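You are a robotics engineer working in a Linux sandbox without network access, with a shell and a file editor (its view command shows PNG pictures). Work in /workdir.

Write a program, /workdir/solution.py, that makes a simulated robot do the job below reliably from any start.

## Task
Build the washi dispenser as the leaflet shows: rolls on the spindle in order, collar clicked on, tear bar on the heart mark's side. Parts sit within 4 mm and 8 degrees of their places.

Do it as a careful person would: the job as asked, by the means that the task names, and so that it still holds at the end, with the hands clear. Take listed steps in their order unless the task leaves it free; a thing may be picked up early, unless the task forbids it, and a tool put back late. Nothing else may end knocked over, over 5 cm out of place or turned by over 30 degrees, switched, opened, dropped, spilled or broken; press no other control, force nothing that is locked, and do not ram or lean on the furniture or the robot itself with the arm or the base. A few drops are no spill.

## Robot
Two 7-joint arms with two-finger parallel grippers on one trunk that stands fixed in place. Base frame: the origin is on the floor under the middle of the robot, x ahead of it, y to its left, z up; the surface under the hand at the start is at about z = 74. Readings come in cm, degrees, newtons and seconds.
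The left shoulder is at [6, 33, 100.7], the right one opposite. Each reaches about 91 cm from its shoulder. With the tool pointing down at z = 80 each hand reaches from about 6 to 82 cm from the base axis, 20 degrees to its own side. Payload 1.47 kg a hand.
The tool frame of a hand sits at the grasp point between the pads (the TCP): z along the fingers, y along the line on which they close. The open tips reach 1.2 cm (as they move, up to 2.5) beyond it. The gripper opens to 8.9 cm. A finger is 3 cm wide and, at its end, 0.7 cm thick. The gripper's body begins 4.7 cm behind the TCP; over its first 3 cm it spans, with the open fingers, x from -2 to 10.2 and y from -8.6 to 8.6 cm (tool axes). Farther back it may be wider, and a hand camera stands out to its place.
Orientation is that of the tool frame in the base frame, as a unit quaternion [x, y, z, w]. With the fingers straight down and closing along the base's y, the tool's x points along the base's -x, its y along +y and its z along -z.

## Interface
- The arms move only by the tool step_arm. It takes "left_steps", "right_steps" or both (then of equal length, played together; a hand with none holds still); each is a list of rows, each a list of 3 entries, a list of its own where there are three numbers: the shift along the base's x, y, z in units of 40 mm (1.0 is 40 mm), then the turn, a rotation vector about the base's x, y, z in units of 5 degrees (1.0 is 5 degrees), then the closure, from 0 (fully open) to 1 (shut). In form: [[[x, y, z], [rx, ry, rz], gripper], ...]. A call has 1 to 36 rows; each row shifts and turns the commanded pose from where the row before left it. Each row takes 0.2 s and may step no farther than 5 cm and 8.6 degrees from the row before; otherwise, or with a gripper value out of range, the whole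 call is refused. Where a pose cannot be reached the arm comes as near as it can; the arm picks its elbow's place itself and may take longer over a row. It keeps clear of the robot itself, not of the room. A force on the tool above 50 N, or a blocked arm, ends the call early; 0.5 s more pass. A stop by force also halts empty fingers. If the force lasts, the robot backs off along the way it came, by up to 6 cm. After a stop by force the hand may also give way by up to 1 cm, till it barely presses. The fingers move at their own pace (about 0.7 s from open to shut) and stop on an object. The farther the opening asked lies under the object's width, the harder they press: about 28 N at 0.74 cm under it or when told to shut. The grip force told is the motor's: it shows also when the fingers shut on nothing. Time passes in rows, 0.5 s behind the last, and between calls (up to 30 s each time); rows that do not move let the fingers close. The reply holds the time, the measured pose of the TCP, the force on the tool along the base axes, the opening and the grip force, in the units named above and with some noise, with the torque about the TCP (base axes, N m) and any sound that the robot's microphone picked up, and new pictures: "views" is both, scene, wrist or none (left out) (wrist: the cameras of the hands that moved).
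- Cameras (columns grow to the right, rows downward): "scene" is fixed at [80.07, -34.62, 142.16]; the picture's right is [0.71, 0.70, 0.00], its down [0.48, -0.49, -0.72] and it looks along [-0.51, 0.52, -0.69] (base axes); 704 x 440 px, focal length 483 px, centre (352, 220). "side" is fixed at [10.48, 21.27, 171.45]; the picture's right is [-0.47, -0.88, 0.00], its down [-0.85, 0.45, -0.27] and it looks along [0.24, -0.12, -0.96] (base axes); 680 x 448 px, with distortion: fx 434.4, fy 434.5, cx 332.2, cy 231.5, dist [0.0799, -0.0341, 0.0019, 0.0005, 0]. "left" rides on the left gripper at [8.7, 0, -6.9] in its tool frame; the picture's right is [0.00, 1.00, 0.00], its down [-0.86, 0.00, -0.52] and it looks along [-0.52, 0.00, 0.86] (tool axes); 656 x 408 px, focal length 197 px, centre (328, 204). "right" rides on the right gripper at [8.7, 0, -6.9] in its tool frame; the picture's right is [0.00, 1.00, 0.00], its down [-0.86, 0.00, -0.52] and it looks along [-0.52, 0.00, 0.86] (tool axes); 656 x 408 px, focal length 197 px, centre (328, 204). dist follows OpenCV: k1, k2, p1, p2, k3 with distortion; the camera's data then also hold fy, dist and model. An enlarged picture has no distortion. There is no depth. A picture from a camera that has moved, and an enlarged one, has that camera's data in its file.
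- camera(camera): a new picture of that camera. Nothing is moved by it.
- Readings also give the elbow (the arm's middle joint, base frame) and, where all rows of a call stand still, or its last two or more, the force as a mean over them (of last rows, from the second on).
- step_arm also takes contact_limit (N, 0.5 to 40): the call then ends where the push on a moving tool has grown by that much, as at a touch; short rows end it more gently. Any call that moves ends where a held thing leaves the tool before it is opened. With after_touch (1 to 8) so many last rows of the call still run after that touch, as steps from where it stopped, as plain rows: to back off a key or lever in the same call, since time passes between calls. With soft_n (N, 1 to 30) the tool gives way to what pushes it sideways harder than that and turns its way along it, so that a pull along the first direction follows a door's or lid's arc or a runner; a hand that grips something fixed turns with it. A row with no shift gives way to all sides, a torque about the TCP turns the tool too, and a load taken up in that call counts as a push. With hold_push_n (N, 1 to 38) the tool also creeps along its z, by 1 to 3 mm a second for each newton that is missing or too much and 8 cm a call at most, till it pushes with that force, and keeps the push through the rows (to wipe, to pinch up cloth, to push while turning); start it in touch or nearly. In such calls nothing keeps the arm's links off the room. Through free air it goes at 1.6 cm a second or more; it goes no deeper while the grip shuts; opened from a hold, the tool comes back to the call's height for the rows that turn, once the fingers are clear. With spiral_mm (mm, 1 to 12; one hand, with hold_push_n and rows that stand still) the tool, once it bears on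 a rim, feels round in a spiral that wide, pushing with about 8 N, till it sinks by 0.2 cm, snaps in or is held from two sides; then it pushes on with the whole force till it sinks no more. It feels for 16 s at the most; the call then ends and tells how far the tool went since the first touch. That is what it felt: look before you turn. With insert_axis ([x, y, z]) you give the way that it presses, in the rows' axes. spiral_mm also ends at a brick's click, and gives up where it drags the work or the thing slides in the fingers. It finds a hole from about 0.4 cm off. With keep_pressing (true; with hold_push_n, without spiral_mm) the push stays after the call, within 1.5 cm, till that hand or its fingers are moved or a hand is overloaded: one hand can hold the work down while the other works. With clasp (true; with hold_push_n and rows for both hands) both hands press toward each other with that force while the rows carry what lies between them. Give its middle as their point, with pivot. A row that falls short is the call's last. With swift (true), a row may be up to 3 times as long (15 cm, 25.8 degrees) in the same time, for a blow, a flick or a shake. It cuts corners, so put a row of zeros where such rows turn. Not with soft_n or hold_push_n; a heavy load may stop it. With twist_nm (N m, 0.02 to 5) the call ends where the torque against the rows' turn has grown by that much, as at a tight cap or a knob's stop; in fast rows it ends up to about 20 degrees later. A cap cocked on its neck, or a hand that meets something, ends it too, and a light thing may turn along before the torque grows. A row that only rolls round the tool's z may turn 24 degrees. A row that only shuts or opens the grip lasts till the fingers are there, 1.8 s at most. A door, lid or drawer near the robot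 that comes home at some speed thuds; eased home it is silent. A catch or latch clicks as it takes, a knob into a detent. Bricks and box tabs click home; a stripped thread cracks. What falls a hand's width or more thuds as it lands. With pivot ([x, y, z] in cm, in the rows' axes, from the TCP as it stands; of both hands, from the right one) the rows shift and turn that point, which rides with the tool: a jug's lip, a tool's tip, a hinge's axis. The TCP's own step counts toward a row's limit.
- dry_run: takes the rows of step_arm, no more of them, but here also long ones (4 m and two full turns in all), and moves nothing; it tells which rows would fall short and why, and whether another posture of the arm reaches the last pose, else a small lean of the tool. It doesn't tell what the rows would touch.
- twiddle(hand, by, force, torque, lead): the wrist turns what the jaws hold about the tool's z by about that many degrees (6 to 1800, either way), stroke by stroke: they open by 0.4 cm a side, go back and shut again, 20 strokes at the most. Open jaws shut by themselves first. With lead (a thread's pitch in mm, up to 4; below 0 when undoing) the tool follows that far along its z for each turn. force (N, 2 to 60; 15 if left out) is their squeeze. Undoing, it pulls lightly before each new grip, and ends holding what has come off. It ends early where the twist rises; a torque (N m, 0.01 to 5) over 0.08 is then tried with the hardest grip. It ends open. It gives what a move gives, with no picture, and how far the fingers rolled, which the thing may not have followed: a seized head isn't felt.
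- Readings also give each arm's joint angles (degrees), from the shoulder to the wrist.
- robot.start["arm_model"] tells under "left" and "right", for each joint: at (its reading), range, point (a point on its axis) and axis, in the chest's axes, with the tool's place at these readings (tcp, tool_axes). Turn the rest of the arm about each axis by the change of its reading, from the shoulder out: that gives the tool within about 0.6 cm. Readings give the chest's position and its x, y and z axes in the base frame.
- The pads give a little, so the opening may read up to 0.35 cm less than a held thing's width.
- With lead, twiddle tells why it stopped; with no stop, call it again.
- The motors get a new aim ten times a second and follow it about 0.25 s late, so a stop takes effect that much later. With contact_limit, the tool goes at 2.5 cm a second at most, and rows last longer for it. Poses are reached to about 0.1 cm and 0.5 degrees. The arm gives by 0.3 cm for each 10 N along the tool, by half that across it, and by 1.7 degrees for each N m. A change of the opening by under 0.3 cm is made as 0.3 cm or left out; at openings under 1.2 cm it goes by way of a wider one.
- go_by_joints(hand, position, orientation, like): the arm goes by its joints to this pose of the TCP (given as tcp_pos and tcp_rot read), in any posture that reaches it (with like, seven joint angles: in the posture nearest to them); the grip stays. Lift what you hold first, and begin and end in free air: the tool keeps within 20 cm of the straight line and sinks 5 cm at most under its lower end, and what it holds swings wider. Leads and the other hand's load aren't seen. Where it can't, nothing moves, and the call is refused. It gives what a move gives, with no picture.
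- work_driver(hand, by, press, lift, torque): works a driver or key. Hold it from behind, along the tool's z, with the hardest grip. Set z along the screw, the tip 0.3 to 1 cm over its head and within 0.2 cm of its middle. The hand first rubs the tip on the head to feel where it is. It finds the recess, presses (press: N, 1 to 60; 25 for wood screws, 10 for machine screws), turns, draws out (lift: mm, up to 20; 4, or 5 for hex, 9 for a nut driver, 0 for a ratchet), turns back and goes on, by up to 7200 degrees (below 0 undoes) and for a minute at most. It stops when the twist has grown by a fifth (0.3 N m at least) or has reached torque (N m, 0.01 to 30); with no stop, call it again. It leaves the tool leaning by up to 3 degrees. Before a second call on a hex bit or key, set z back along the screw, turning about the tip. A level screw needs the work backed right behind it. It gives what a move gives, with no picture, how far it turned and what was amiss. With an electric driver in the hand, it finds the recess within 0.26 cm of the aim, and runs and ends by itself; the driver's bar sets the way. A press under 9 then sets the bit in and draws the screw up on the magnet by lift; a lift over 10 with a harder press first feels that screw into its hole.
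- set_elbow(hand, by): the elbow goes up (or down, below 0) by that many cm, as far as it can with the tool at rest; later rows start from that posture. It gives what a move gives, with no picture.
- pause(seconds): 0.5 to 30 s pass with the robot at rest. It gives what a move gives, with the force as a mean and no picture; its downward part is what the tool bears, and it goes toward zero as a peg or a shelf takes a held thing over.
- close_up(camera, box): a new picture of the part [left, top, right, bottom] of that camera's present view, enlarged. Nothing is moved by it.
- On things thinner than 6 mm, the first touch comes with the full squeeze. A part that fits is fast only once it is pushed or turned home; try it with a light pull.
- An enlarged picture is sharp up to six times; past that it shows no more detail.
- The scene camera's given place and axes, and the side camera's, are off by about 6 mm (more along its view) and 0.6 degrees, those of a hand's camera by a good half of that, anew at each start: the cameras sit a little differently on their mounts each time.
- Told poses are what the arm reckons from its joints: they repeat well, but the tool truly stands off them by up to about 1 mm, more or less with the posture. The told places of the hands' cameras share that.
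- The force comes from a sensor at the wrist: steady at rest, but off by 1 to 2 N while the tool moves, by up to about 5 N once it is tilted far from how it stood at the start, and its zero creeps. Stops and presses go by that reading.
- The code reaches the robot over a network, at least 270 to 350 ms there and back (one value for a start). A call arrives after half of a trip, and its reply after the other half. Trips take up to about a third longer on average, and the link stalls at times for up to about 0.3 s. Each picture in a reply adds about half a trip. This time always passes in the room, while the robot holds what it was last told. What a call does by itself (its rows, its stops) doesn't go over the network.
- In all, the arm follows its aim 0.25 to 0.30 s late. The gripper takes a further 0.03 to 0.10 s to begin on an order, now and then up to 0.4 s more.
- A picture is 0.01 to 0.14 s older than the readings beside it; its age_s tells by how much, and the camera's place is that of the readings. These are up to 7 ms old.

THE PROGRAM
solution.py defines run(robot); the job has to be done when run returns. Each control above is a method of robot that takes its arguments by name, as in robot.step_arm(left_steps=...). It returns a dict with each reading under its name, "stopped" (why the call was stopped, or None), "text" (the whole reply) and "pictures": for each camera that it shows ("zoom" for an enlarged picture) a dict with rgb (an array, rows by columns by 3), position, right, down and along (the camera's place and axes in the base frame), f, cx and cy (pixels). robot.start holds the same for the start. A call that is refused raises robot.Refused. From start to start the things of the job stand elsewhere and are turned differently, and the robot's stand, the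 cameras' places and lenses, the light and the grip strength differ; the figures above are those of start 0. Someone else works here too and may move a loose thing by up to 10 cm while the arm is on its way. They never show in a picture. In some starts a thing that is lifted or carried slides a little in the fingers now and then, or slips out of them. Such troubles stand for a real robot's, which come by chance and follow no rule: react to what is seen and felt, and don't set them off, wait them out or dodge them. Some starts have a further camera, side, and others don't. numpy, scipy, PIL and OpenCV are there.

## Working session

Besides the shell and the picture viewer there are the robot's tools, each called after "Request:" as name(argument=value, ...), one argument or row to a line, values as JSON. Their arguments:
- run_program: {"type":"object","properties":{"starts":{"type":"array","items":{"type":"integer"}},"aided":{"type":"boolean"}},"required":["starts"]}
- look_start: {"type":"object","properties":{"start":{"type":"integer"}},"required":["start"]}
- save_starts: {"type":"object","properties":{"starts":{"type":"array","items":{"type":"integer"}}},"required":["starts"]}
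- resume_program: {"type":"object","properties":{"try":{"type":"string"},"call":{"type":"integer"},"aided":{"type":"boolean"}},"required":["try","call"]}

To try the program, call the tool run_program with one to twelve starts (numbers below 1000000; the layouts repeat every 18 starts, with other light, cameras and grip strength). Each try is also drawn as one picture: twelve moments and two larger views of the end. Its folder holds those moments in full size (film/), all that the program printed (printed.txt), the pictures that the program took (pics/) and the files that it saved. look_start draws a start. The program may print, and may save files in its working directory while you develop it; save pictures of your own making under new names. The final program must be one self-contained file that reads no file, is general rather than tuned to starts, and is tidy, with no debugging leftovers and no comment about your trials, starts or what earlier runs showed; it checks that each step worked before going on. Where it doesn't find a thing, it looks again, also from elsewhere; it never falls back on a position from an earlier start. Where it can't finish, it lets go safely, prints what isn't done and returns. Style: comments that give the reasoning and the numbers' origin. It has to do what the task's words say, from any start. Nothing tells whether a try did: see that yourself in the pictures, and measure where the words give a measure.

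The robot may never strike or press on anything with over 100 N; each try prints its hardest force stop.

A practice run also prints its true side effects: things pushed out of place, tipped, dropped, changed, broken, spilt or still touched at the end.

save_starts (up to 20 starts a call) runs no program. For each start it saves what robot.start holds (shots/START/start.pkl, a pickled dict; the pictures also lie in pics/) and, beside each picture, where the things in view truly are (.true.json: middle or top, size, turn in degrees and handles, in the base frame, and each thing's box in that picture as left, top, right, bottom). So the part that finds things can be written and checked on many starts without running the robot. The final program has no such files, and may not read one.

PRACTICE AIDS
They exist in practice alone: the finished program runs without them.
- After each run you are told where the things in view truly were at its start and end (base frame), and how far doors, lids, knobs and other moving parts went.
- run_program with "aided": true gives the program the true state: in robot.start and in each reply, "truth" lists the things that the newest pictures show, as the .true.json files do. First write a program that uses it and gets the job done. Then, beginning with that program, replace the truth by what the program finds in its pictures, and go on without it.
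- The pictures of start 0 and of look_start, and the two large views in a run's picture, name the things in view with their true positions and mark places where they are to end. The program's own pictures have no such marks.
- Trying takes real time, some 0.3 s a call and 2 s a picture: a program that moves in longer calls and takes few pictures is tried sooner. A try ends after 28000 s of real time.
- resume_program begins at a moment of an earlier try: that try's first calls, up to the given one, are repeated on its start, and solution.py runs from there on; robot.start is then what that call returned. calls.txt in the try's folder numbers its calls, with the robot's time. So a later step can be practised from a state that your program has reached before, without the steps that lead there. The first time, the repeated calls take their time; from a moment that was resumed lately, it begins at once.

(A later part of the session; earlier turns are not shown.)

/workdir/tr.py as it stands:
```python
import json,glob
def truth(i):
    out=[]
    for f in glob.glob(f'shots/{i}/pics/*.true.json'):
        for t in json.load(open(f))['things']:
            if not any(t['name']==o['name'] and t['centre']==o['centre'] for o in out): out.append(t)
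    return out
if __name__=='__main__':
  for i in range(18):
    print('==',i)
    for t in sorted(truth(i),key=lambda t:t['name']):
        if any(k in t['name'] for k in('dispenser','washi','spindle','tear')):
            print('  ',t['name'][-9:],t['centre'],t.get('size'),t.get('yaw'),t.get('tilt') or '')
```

```bash
cd /workdir; python3 - <<'E'
from tr import truth
import numpy as np
for i in range(18):
    T=truth(i)
    b=[t for t in T if t['name']=='dispenser kit board'][0]['centre']
    s=f'{i} B{b[:2]} '
    for n,k in (('roll spindle','S'),('spindle collar','C'),('washi roll','R')):
        for t in T:
            if t['name']==n:
                c=t['centre']
                s+=f"{k}({c[0]-b[0]:.1f},{c[1]-b[1]:.1f},{c[2]}"+(f",t{t['tilt']}" if t['tilt'] else '')+(f",y{t['yaw']:.0f}" if k=='S' or t['tilt'] else '')+') '
    print(s)
    print('     ',[(t['name'][-7:],round(t['centre'][0]-b[0],1),round(t['centre'][1]-b[1],1),t.get('yaw')) for t in T if t['name'] in('dispenser base','tear bar','dispenser leaflet','t-shirt basket','folded teal t-shirt')])
E
cat > solution.py <<'E'
import numpy as np
def run(robot):
    r=robot.close_up(camera='scene',box=[20,70,280,330])
    robot.close_up(camera='scene',box=[20,70,150,200])
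    robot.close_up(camera='scene',box=[120,70,250,200])
    robot.close_up(camera='scene',box=[0,170,130,300])
    robot.close_up(camera='scene',box=[110,150,240,280])
    robot.close_up(camera='scene',box=[60,260,200,400])
    robot.close_up(camera='scene',box=[330,290,450,410])
    robot.close_up(camera='scene',box=[240,290,360,410])
    robot.close_up(camera='scene',box=[270,200,430,320])
    print(r['text']); print({k:(v if k!='rgb' else v.shape) for k,v in r['pictures']['zoom'].items()})
E
```

```text
0 B[39.2, 12.0] S(7.9,6.9,76.7,t93,y-54) C(14.4,-11.3,75.6) R(-11.8,-12.7,75.8) R(2.7,-24.3,75.8) R(14.9,5.2,75.8) R(12.5,-23.3,75.8) R(-9.7,-26.0,75.8) 
      [('ear bar', 6.5, 19.0, -90.0), (' basket', 21.0, 41.0, 0.0), ('er base', -5.0, 0.0, -90.0), ('leaflet', 32.1, -0.9, -86.0), ('t-shirt', 19.0, -40.4, -89.0)]
1 B[54.2, 2.0] S(22.5,-19.4,75.6,t93,y-140) C(-7.7,-26.1,75.6) R(8.3,-21.9,75.8) R(-8.2,-13.4,75.8) R(11.7,-0.1,75.8) R(4.6,-0.3,75.8) R(-14.3,3.5,75.8) 
      [('ear bar', 6.5, 19.0, -90.0), ('er base', -5.0, 0.0, -90.0)]
2 B[49.2, -3.0] S(-0.5,12.2,77.2,t87,y141) C(4.2,-3.8,75.6) R(-15.9,-10.4,75.5,t22,y127) R(6.2,-23.3,75.8) R(15.5,3.2,75.6,t28,y50) R(13.8,-12.7,75.8) R(6.7,3.7,75.8) 
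      [('ear bar', 6.5, 19.0, -90.0), (' basket', 21.0, 41.0, 0.0), ('er base', -5.0, 0.0, -90.0)]
3 B[54.2, -3.0] S(15.6,-21.9,80.5,y-163) C(7.2,2.4,75.6) R(-15.6,-28.4,75.3,t18,y-53) R(-5.7,-22.0,75.8) R(-6.5,-14.4,75.8) R(2.3,-16.5,75.8) R(-16.2,-7.2,75.4,t20,y151) 
      [('ear bar', 6.5, 19.0, -90.0), ('er base', -5.0, 0.0, -90.0)]
4 B[39.2, 2.0] S(2.0,3.3,76.7,t93,y6) C(5.3,3.5,75.6) R(-11.3,-27.9,75.8) R(-3.2,-21.7,75.8) R(13.1,-11.3,75.8) R(-6.5,-11.3,75.8) R(-15.5,-9.4,75.7,t29,y-8) 
      [('ear bar', 6.5, 19.0, -90.0), ('er base', -5.0, 0.0, -90.0), ('leaflet', 31.9, 5.1, -100.0), (' basket', 21.0, 41.0, 0.0)]
5 B[39.2, 2.0] S(1.9,14.5,76.7,t93,y175) C(-13.0,-12.2,75.6) R(13.2,-20.2,75.8) R(-7.3,-24.7,75.8) R(6.4,0.4,75.8) R(15.8,-13.2,75.5,t24,y-24) R(0.3,-12.1,75.8) 
      [('ear bar', 6.5, 19.0, -90.0), ('er base', -5.0, 0.0, -90.0), (' basket', 21.0, 41.0, 0.0), ('leaflet', 33.7, 0.7, -93.0)]
6 B[44.2, -3.0] S(12.9,-0.9,76.5,t90,y-96) C(-14.1,10.1,75.6) R(-13.0,-21.7,75.8) R(8.7,-23.4,75.8) R(-15.8,0.1,75.5,t24,y41) R(11.3,-13.9,75.8) R(4.1,-11.7,75.8) 
      [('ear bar', 6.5, 19.0, -90.0), ('er base', -5.0, 0.0, -90.0), ('t-shirt', 19.0, -40.4, -89.0), ('t-shirt', 19.6, -39.8, -91.0), (' basket', 21.0, 41.0, 0.0)]
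7 B[39.2, -3.0] S(4.9,-0.5,76.7,t93,y-41) C(-15.3,-14.6,75.5,t36,y-77) R(-11.2,-25.3,75.8) R(13.6,-12.0,75.8) R(-0.8,-24.1,75.8) R(-13.9,3.7,75.8) R(6.0,-14.0,75.8) 
      [('ear bar', 6.5, 19.0, -90.0), ('er base', -5.0, 0.0, -90.0), ('leaflet', 34.2, -0.9, -86.0), ('t-shirt', 19.0, -40.4, -89.0), ('t-shirt', 19.6, -39.8, -91.0)]
8 B[39.2, 7.0] S(19.6,19.8,75.6,t93,y8) C(9.6,-11.9,75.6) R(-2.2,-21.6,75.8) R(13.2,-21.5,75.8) R(-12.2,-25.7,75.8) R(-8.5,-11.6,75.8) R(9.2,-0.3,75.8) 
      [('ear bar', 6.5, 19.0, -90.0), (' basket', 21.0, 41.0, 0.0), ('er base', -5.0, 0.0, -90.0), ('leaflet', 34.2, -0.3, -80.0), ('t-shirt', 19.0, -40.4, -89.0)]
9 B[49.2, 7.0] S(6.8,8.4,76.7,t93,y-105) C(4.0,-15.9,75.6) R(-12.0,-26.2,75.8) R(14.7,-12.2,75.8) R(-14.8,2.0,75.8) R(-14.9,-15.9,75.8) R(7.4,0.3,75.8) 
      [('ear bar', 6.5, 19.0, -90.0), ('er base', -5.0, 0.0, -90.0)]
10 B[39.2, -3.0] S(6.6,-15.4,76.7,t93,y173) C(6.9,5.5,75.6) R(-0.2,-14.6,75.8) R(13.7,-18.5,75.8) R(-4.8,-23.0,75.8) R(-13.6,-10.3,75.8) R(-14.3,-3.2,75.8) 
      [('ear bar', 6.5, 19.0, -90.0), ('er base', -5.0, 0.0, -90.0), ('leaflet', 33.3, -1.9, -102.0), ('t-shirt', 19.0, -40.4, -89.0), ('t-shirt', 19.6, -39.8, -91.0)]
11 B[39.2, 12.0] S(6.1,8.2,76.7,t93,y87) C(-13.4,-1.6,75.6) R(-4.9,-24.3,75.8) R(15.4,-20.1,75.7,t30,y-46) R(2.8,-27.4,75.8) R(-14.3,-17.6,75.8) R(0.4,-11.6,75.8) 
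      [('ear bar', 6.5, 19.0, -90.0), ('er base', -5.0, 0.0, -90.0), ('t-shirt', 19.0, -40.4, -89.0), ('t-shirt', 19.6, -39.8, -91.0), ('leaflet', 31.9, 0.1, -83.0)]
12 B[39.2, 12.0] S(12.8,14.6,76.7,t93,y-166) C(10.4,5.2,75.6) R(-10.0,-23.5,75.8) R(3.6,-24.4,75.8) R(-12.3,-15.4,75.8) R(-14.8,1.1,75.8) R(9.5,-12.6,75.8) 
      [('ear bar', 6.5, 19.0, -90.0), ('er base', -5.0, 0.0, -90.0), ('t-shirt', 19.0, -40.4, -89.0), ('t-shirt', 19.6, -39.8, -91.0), ('leaflet', 29.7, 6.2, -84.0)]
13 B[39.2, -8.0] S(-2.9,-20.6,76.7,t93,y-68) C(9.7,1.3,75.6) R(-13.8,-15.5,75.8) R(-15.4,-4.6,75.7,t30,y-127) R(5.4,-13.5,75.8) R(-14.7,12.3,75.8) R(13.5,-14.5,75.8) 
      [('ear bar', 6.5, 19.0, -90.0), ('t-shirt', 19.0, -40.4, -89.0), ('t-shirt', 19.6, -39.9, -91.0), ('er base', -5.0, 0.0, -90.0), ('leaflet', 33.2, -2.3, -91.0)]
14 B[39.2, 12.0] S(3.4,-23.8,76.7,t93,y47) C(3.4,-13.8,75.6) R(-8.3,-12.7,75.8) R(13.7,-18.1,75.8) R(14.4,-11.7,75.8) R(-16.0,-15.4,75.5,t21,y81) R(13.3,9.6,75.8) 
      [('ear bar', 6.5, 19.0, -90.0), (' basket', 21.0, 41.0, 0.0), ('er base', -5.0, 0.0, -90.0), ('leaflet', 32.4, 2.2, -93.0), ('t-shirt', 19.0, -40.4, -89.0)]
15 B[54.2, -3.0] S(4.7,7.7,76.7,t93,y55) C(15.7,-12.3,75.3,t27,y117) R(-12.2,-21.6,75.8) R(1.5,-17.1,75.8) R(11.6,-21.1,75.8) R(-9.9,-11.2,75.8) R(5.7,-9.3,75.8) 
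      [('ear bar', 6.5, 19.0, -90.0), ('er base', -5.0, 0.0, -90.0), ('t-shirt', 19.0, -40.4, -89.0), ('t-shirt', 19.6, -39.8, -91.0)]
16 B[44.2, 2.0] S(-15.6,-24.7,80.5,y-100) C(6.2,0.6,75.6) R(14.2,-12.8,75.8) R(-16.2,1.4,75.4,t20,y89) R(1.5,-21.7,75.8) R(16.2,-5.6,75.4,t20,y79) R(-8.0,-24.5,75.8) 
      [('ear bar', 6.5, 19.0, -90.0), ('er base', -5.0, 0.0, -90.0), (' basket', 21.0, 41.0, 0.0), ('leaflet', 32.8, 5.7, -98.0), ('t-shirt', 19.0, -40.4, -89.0)]
17 B[49.2, 7.0] S(10.1,25.8,76.7,t93,y-123) C(11.3,-15.2,75.6) R(-13.4,-26.4,75.8) R(-3.3,-21.6,75.8) R(-10.8,-16.0,75.8) R(5.5,-1.1,75.8) R(4.3,-10.6,75.8) 
      [('ear bar', 6.5, 19.0, -90.0), ('er base', -5.0, 0.0, -90.0), ('t-shirt', 19.0, -40.4, -89.0), ('t-shirt', 19.6, -39.8, -91.0)]
```

Request:
run_program(
  starts=[4],
  aided=true,
)

```text
start 4: the program ran to its end; ended at 5 s after 9 calls; force stops 0; side effects: none; picture: runs/002_start4/film.png
truly, at the start (base frame, cm): dispenser cheek middle [30.2, 21.4, 78.7], turned -90.0 degrees; dispenser cheek middle [36.2, 21.4, 78.7], turned -90.0 degrees; tear bar middle [45.7, 21.0, 76.5], turned -90.0 degrees; roll spindle middle [41.2, 5.3, 76.7], turned 6.0 degrees; washi roll middle [27.9, -25.9, 75.8], turned 40.0 degrees; washi roll middle [36.0, -19.7, 75.8], turned 47.0 degrees; washi roll middle [52.3, -9.3, 75.8], turned 104.0 degrees; washi roll middle [32.7, -9.3, 75.8], turned 76.0 degrees; washi roll middle [23.7, -7.4, 75.7], turned -8.0 degrees; spindle collar middle [44.5, 5.5, 75.6], turned 20.0 degrees; dispenser kit board middle [39.2, 2.0, 75.4], turned -90.0 degrees; dispenser base middle [34.2, 2.0, 76.0], turned -90.0 degrees; dispenser leaflet middle [71.1, 7.1, 87.3], turned -100.0 degrees;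 yellow t-shirt middle [61.4, 43.3, 77.7], its own corners (two of the hem, then the upper outer ends) [[62.8, 38.4, 74.5], [56.8, 40.2, 74.6], [52.7, 43.1, 74.5], [62.7, 46.8, 74.6]], the middle of its top edge [56.8, 41.5, 79.1], 18% lying open; t-shirt basket middle [60.2, 43.0, 77.2], turned 0.0 degrees
truly, at the end (base frame, cm): dispenser cheek middle [30.2, 21.4, 78.7], turned -90.0 degrees; dispenser cheek middle [36.2, 21.4, 78.7], turned -90.0 degrees; tear bar middle [45.7, 21.0, 76.5], turned -90.0 degrees; roll spindle middle [41.2, 5.3, 76.7], turned 6.0 degrees; washi roll middle [27.9, -25.9, 75.8], turned 40.0 degrees; washi roll middle [36.0, -19.7, 75.8], turned 47.0 degrees; washi roll middle [52.3, -9.3, 75.8], turned 104.0 degrees; washi roll middle [32.7, -9.3, 75.8], turned 76.0 degrees; washi roll middle [23.7, -7.4, 75.7], turned -8.0 degrees; spindle collar middle [44.5, 5.5, 75.6], turned 20.0 degrees; dispenser kit board middle [39.2, 2.0, 75.4], turned -90.0 degrees; dispenser base middle [34.2, 2.0, 76.0], turned -90.0 degrees; dispenser leaflet middle [71.1, 7.1, 87.3], turned -100.0 degrees; yellow t-shirt middle [61.4, 43.3, 77.7], its own corners (two of the hem, then the upper outer ends) [[62.8, 38.4, 74.5], [56.8, 40.2, 74.6], [52.7, 43.1, 74.5], [62.7, 46.8, 74.6]], the middle of its top edge [56.8, 41.5, 79.1], 18% lying open; t-shirt basket middle [60.2, 43.0, 77.2], turned 0.0 degrees
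1.69 times; it has an f, cx and cy of its own
{'position': array([ 32.77,  73.24, 137.31]), 'right': array([-0.9966, -0.0826,  0.    ]), 'down': array([-0.0478,  0.5761, -0.816 ]), 'along': array([ 0.0674, -0.8132, -0.5781]), 'f': 1004.3, 'cx': 595.7, 'cy': 253.8, 'age_s': 0.073, 'rgb': (440, 704, 3)}
```

```bash
cd /workdir; ls runs/002_start4 runs/002_start4/pics; cat runs/002_start4/calls.txt; cat > mont.py <<'E'
import sys,cv2,numpy as np
def mont(files,out,cols=2,w=None,lab=True):
    ims=[]
    for f in files:
        im=cv2.imread(f) if isinstance(f,str) else f
        if w: im=cv2.resize(im,(w,int(im.shape[0]*w/im.shape[1])),interpolation=cv2.INTER_AREA)
        if lab and isinstance(f,str): cv2.putText(im,f.split('/')[-1][:-4],(4,14),0,.5,(0,0,255),1)
        ims.append(im)
    H=max(i.shape[0] for i in ims);W=max(i.shape[1] for i in ims)
    rows=(len(ims)+cols-1)//cols
    M=np.zeros((rows*H,cols*W,3),np.uint8)
    for k,im in enumerate(ims): M[k//cols*H:k//cols*H+im.shape[0],k%cols*W:k%cols*W+im.shape[1]]=im
    cv2.imwrite(out,M)
if __name__=='__main__':
    mont(sys.argv[4:],sys.argv[1],int(sys.argv[2]),int(sys.argv[3]) or None)
E
ls runs/002_start4/pics/*zoom*.png | head -6 | xargs python3 mont.py v/a.png 2 0; ls runs/002_start4/pics/*zoom*.png | tail -3 | xargs python3 mont.py v/b.png 2 0
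```

```text
runs/002_start4:
calls.txt
film
film.png
pics
printed.txt
solution.py

runs/002_start4/pics:
000_left.json
000_left.png
000_right.json
000_right.png
000_scene.json
000_scene.png
000_side.json
000_side.png
001_zoom.json
001_zoom.png
002_zoom.json
002_zoom.png
003_zoom.json
003_zoom.png
004_zoom.json
004_zoom.png
005_zoom.json
005_zoom.png
006_zoom.json
006_zoom.png
007_zoom.json
007_zoom.png
008_zoom.json
008_zoom.png
009_zoom.json
009_zoom.png
1 0.2 s close_up
2 0.7 s close_up
3 1.4 s close_up
4 1.9 s close_up
5 2.4 s close_up
6 2.8 s close_up
7 3.3 s close_up
8 3.8 s close_up
9 4.3 s close_up
```

View /workdir/v/a.png

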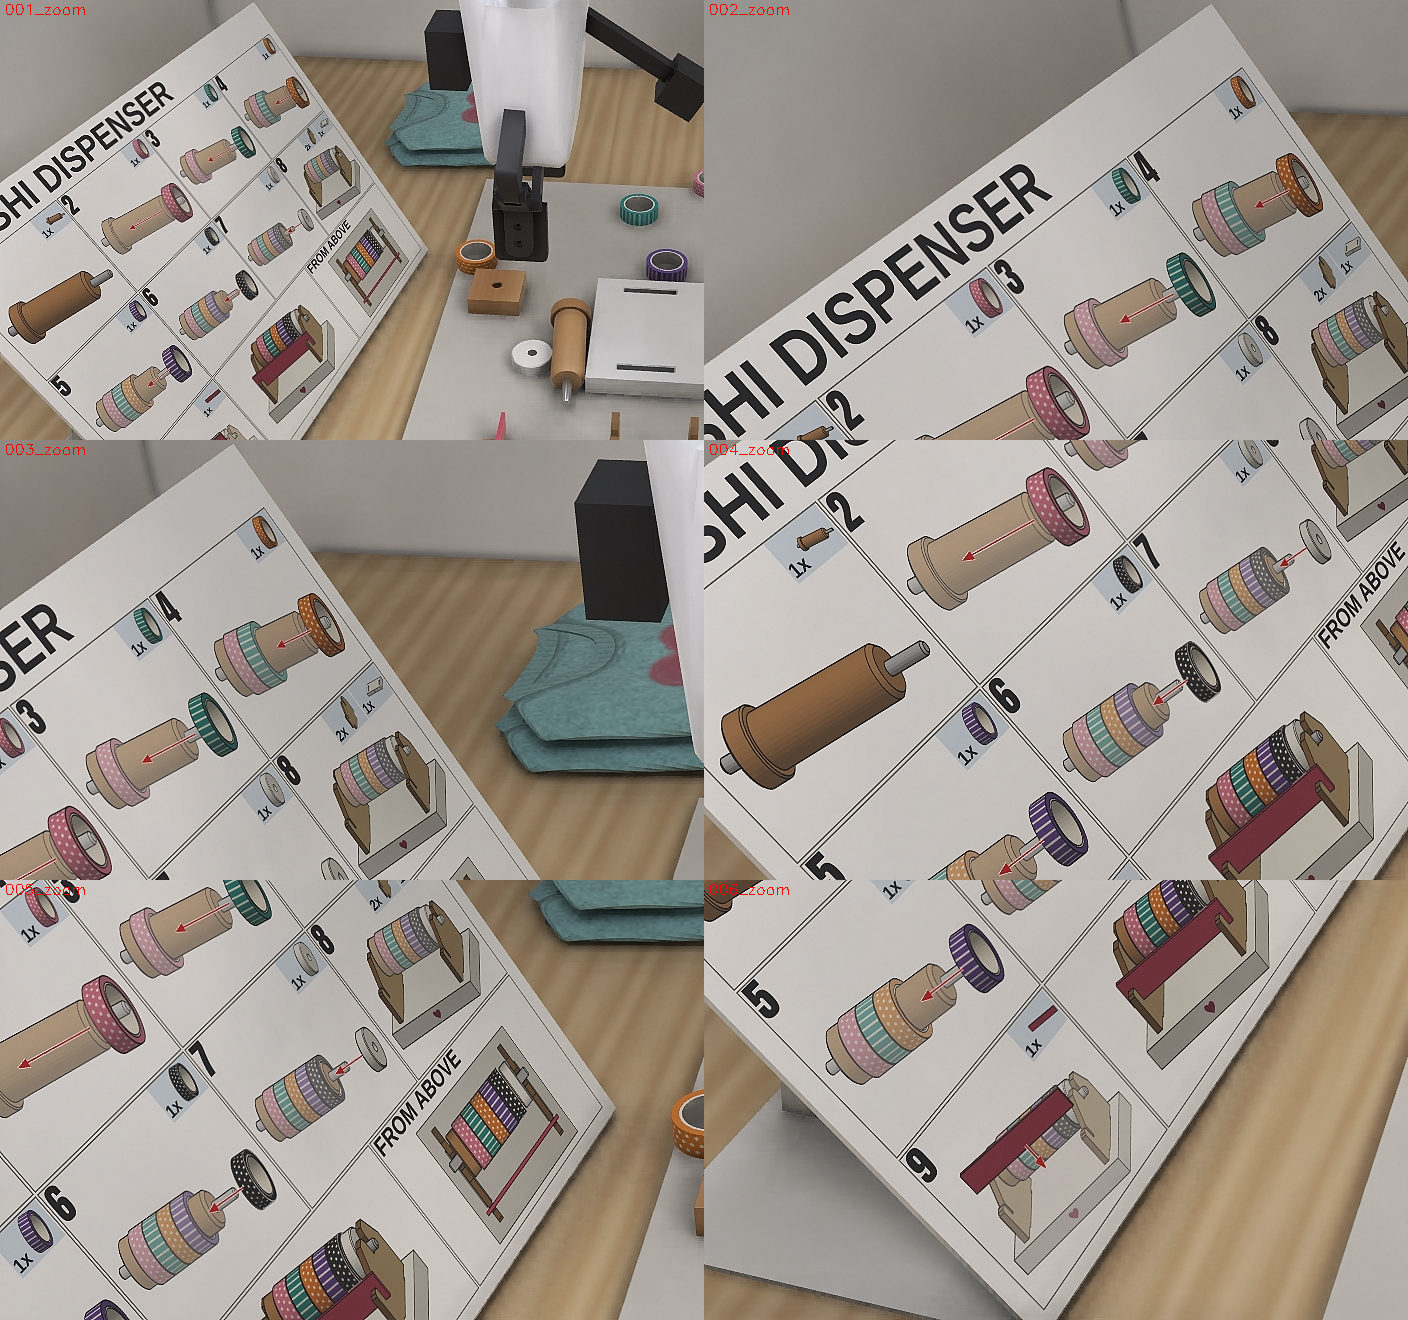

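View /workdir/v/b.png

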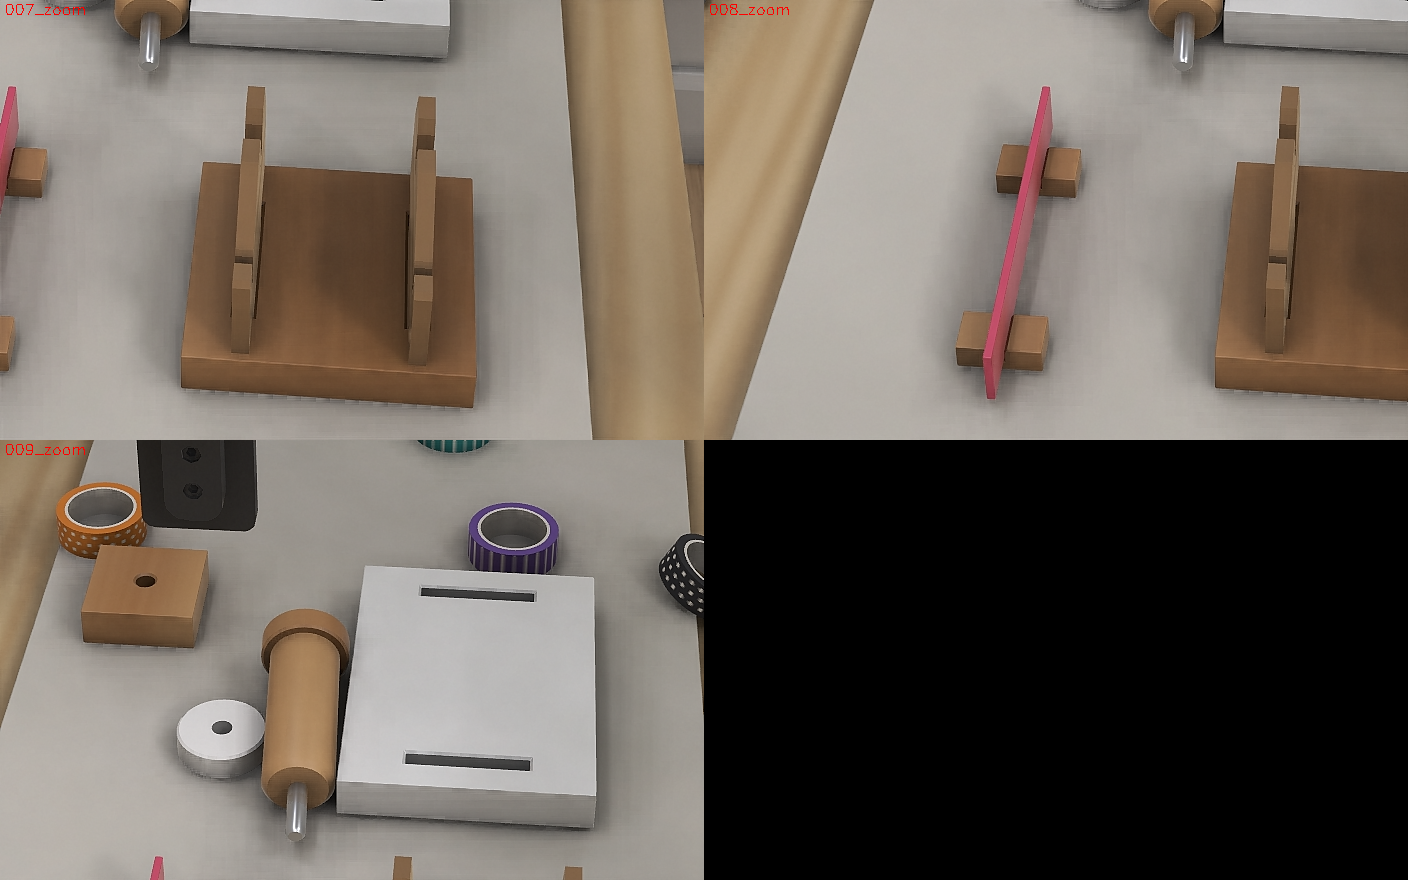

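```bash
cd /workdir; mkdir -p dev; cat > dev/lib0.py <<'E'
import numpy as np, pickle
from scipy.spatial.transform import Rotation as Rot
def rz(d): return Rot.from_euler('z',d,degrees=True).as_matrix()
def ry(d): return Rot.from_euler('y',d,degrees=True).as_matrix()
def rx(d): return Rot.from_euler('x',d,degrees=True).as_matrix()
DOWN=np.diag([-1.,1,-1])
class B:
    def __init__(s,robot):
        s.r=robot; s.last=robot.start; s.g={'left':0,'right':0}; s.log=[]
    def pose(s,h): return np.array(s.last[h+'_tcp_pos']),Rot.from_quat(s.last[h+'_tcp_rot']).as_matrix()
    def go(s,h,p,R=None,g=None,step=3.0,ang=7,still=1,**kw):
        p0,R0=s.pose(h); R=R0 if R is None else R
        if g is not None: s.g[h]=g
        d=np.array(p)-p0; w=Rot.from_matrix(R@R0.T).as_rotvec(degrees=True)
        n=int(max(1,np.ceil(np.linalg.norm(d)/step),np.ceil(np.linalg.norm(w)/ang)))
        rows=[[list(d/n/4),list(w/n/5),s.g[h]]]*n+[[[0,0,0],[0,0,0],s.g[h]]]*still
        while rows:
            s.last=s.r.step_arm(**{h+'_steps':rows[:36]},**kw); rows=rows[36:]
            if s.last['stopped']: break
        p1,R1=s.pose(h)
        print(h,'err',np.round(p1-p,2),round(Rot.from_matrix(R1@R.T).magnitude()*57.3,2),s.last['stopped'],s.last[h+'_joint angles'],s.last[h+'_ft_force'],s.last[h+'_gripper_width'],s.last['time'])
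    def zoom(s,h,P,half):
        p,R=s.pose(h); c=p+R@[8.7,0,-6.9]; d=R.T@(np.array(P)-c)
        z=d@[-.517,0,.856]; f=s.r.start['pictures'][h]['f']
        u=328+f*d[1]/z; v=204+f*(d@[-.856,0,-.517])/z; k=f*half/z
        b=[max(0,u-k*1.6),max(0,v-k),min(656,u+k*1.6),min(408,v+k)]
        return s.r.close_up(camera=h,box=[int(x) for x in b])
E
cat dev/lib0.py > solution.py; cat >> solution.py <<'E'
def run(robot):
    b=B(robot)
    # start 13: board at (39.2,-8)
    b.go('left',[45,25,100],DOWN)
    b.go('right',[30,-8,92],DOWN@ry(0))
    print(b.last['text'])
    b.go('right',[27,-8,86],ry(-25)@DOWN)
    robot.camera(camera='right')
    b.zoom('right',[34.2,-8,76],5.5)
    b.go('right',[37,-25,88],DOWN)
    b.zoom('right',[36.3,-28.6,76.7],5)
    b.go('right',[55,-14,86],DOWN)
    robot.camera(camera='right')
    b.zoom('right',[49,-14,76.7],3)
    b.zoom('right',[48.9,-6.7,76],2.5)
    b.zoom('right',[44.6,-21.5,76],2.5)
    b.go('right',[42,-8,88],DOWN)
    b.zoom('right',[34.2,-8,77],5.5)
    b.go('right',[42,-30,100],DOWN)
    b.go('left',[24,11.4,90],ry(-20)@DOWN)
    b.go('left',[24,11.4,82],ry(-30)@DOWN)
    robot.camera(camera='left')
    b.zoom('left',[30.2,11.4,79],4)
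    b.go('left',[24,11.4,92],DOWN)
    b.go('left',[41,11.4,92],DOWN)
    b.zoom('left',[33.2,11.4,79],5)
    b.go('left',[48,11.4,90],DOWN)
    b.zoom('left',[45.7,11,77],5)
E
```

```text
(no output)
```

Request:
run_program(
  starts=[13],
)

```text
start 13: the program ran to its end; ended at 36 s after 24 calls; force stops 0; side effects: none; picture: runs/003_start13/film.png
truly, at the start (base frame, cm): dispenser cheek middle [30.2, 11.4, 78.7], turned -90.0 degrees; dispenser cheek middle [36.2, 11.4, 78.7], turned -90.0 degrees; tear bar middle [45.7, 11.0, 76.5], turned -90.0 degrees; roll spindle middle [36.3, -28.6, 76.7], turned -68.0 degrees; washi roll middle [25.4, -23.5, 75.8], turned 119.0 degrees; washi roll middle [23.8, -12.6, 75.7], turned -127.0 degrees; washi roll middle [44.6, -21.5, 75.8], turned -38.0 degrees; washi roll middle [24.5, 4.3, 75.8], turned 51.0 degrees; washi roll middle [52.7, -22.5, 75.8], turned -101.0 degrees; spindle collar middle [48.9, -6.7, 75.6], turned -33.0 degrees; folded teal t-shirt middle [58.2, -48.4, 77.0], turned -89.0 degrees; folded teal t-shirt middle [58.8, -47.9, 75.0], turned -91.0 degrees; dispenser base middle [34.2, -8.0, 76.0], turned -90.0 degrees; dispenser kit board middle [39.2, -8.0, 75.4], turned -90.0 degrees; dispenser leaflet middle [72.4, -10.3, 87.3], turned -91.0 degrees; yellow t-shirt middle [61.4, 33.3, 77.7], its own corners (two of the hem, then the upper outer ends) [[62.8, 28.4, 74.5], [56.8, 30.2, 74.6], [52.7, 33.1, 74.5], [62.7, 36.8, 74.6]], the middle of its top edge [56.8, 31.5, 79.1], 18% lying open
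truly, at the end (base frame, cm): dispenser cheek middle [30.2, 11.4, 78.7], turned -90.0 degrees; dispenser cheek middle [36.2, 11.4, 78.7], turned -90.0 degrees; tear bar middle [45.7, 11.0, 76.5], turned -90.0 degrees; roll spindle middle [36.3, -28.6, 76.7], turned -68.0 degrees; washi roll middle [25.4, -23.5, 75.8], turned 119.0 degrees; washi roll middle [23.8, -12.6, 75.7], turned -127.0 degrees; washi roll middle [44.6, -21.5, 75.8], turned -38.0 degrees; washi roll middle [24.5, 4.3, 75.8], turned 51.0 degrees; washi roll middle [52.7, -22.5, 75.8], turned -101.0 degrees; spindle collar middle [48.9, -6.7, 75.6], turned -33.0 degrees; dispenser kit board middle [39.2, -8.0, 75.4], turned -90.0 degrees; dispenser base middle [34.2, -8.0, 76.0], turned -90.0 degrees; yellow t-shirt middle [61.4, 33.3, 77.7], its own corners (two of the hem, then the upper outer ends) [[62.8, 28.4, 74.5], [56.8, 30.2, 74.6], [52.7, 33.1, 74.5], [62.7, 36.8, 74.6]], the middle of its top edge [56.8, 31.5, 79.1], 18% lying open; t-shirt basket middle [60.2, 33.0, 77.2], turned 0.0 degrees; dispenser leaflet middle [72.4, -10.3, 87.3], turned -91.0 degrees; folded teal t-shirt middle [58.2, -48.4, 77.0], turned -89.0 degrees
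left err [ 0.03  0.01 -0.05] 0.11 None [29.7, -15.4, -16.5, 126.8, -4.6, 68.1, -164.4] [0.1, -0.2, -0.2] 8.88 2.3
right err [ 0.06 -0.3   0.04] 0.26 None [-40.0, -73.8, 64.4, 140.1, 60.3, 92.8, 175.3] [-0.1, -0.4, -0.1] 8.88 5.7
time: 5.7
left_tcp_pos: [45.02, 24.96, 99.96]
left_tcp_rot: [0.0, 1.0, 0.0, 0.0]
left_ft_force: [0.0, 0.1, -0.2]
left_ft_torque: [-0.01, 0.0, 0.0]
left_gripper_width: 8.88
left_gripper_force: 0.1
left_joint angles: [29.7, -15.4, -16.4, 126.8, -4.6, 68.1, -164.4]
left_elbow: [4.2, 35.71, 130.29]
right_tcp_pos: [30.06, -8.3, 92.04]
right_tcp_rot: [0.0, 1.0, 0.001, 0.002]
right_ft_force: [-0.1, -0.4, -0.1]
right_ft_torque: [0.06, -0.02, 0.0]
right_gripper_width: 8.88
right_gripper_force: 0.0
right_joint angles: [-40.0, -73.8, 64.4, 140.1, 60.3, 92.8, 175.3]
right_elbow: [-12.01, -11.7, 111.0]
right hand out of reach, approached as far as the arm can: row 12 (row 12: the arm would meet the robot's body; short by 0.4 cm and 0.0 degrees)
right joints allow a turn about the tool's z of: [0.0, -360.0]
chest position: [0.02, 0.0, 100.69]
chest axes: [[1.0, 0.0, 0.0], [0.0, 1.0, 0.0], [0.0, 0.0, 1.0]]
right err [ 3.09 -0.34  6.08] 24.89 None [-40.1, -73.6, 64.3, 140.1, 60.2, 92.9, 175.2] [0.0, -0.4, 0.2] 8.88 6.7
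right err [0.01 0.02 0.01] 0.26 None [-61.0, -64.5, 67.4, 148.8, 57.9, 79.0, 148.1] [0.1, 0.0, 0.0] 8.88 10.4
right err [ 0.03 -0.03  0.01] 0.46 None [-94.1, -61.3, 94.3, 107.8, 63.1, 77.9, 162.1] [-0.1, 0.1, 0.2] 8.88 13.6
right err [-0.04  0.05 -0.02] 0.36 None [-63.9, -61.4, 81.9, 126.1, 62.4, 79.6, 170.5] [-0.1, -0.1, 0.4] 8.88 17.9
right err [0.02 0.01 0.08] 0.36 None [-72.7, -51.5, 56.4, 129.8, 41.0, 86.4, 147.2] [0.1, 0.1, 0.2] 8.88 21.5
left err [-0.06  0.   -0.01] 0.18 None [43.8, -46.0, 19.6, 168.8, -4.3, 45.2, -118.5] [0.3, 0.2, -0.2] 8.88 24.5
left err [ 0.03 -0.01  0.  ] 0.41 None [82.4, -28.3, -22.7, 172.5, -68.3, 39.6, -61.8] [0.0, 0.1, -0.2] 8.88 27.0
left err [-0.09 -0.05  0.07] 0.38 None [92.2, -45.6, -38.4, 155.0, -28.8, 66.4, -104.7] [0.1, 0.0, -0.1] 8.88 30.3
left err [ 0.13  0.02 -0.05] 0.28 None [105.1, -22.7, -68.9, 132.4, -25.2, 58.8, -128.4] [0.1, -0.2, -0.5] 8.88 32.6
left err [0.01 0.02 0.02] 0.2 None [134.2, -19.7, -102.5, 121.8, -23.2, 56.1, -135.5] [0.1, 0.2, 0.2] 8.88 34.9
```

```bash
cd /workdir; P=runs/003_start13/pics; ls $P/*.png | grep -v 000_ ; ls $P/*.png | grep -v 000_ | head -6 | xargs python3 mont.py v/a.png 2 0;  ls $P/*.png | grep -v 000_ | tail -n +7 | xargs python3 mont.py v/b.png 2 0
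```

```text
runs/003_start13/pics/005_right.png
runs/003_start13/pics/006_zoom.png
runs/003_start13/pics/008_zoom.png
runs/003_start13/pics/011_right.png
runs/003_start13/pics/012_zoom.png
runs/003_start13/pics/013_zoom.png
runs/003_start13/pics/014_zoom.png
runs/003_start13/pics/017_zoom.png
runs/003_start13/pics/022_left.png
runs/003_start13/pics/023_zoom.png
runs/003_start13/pics/027_zoom.png
runs/003_start13/pics/029_zoom.png
```

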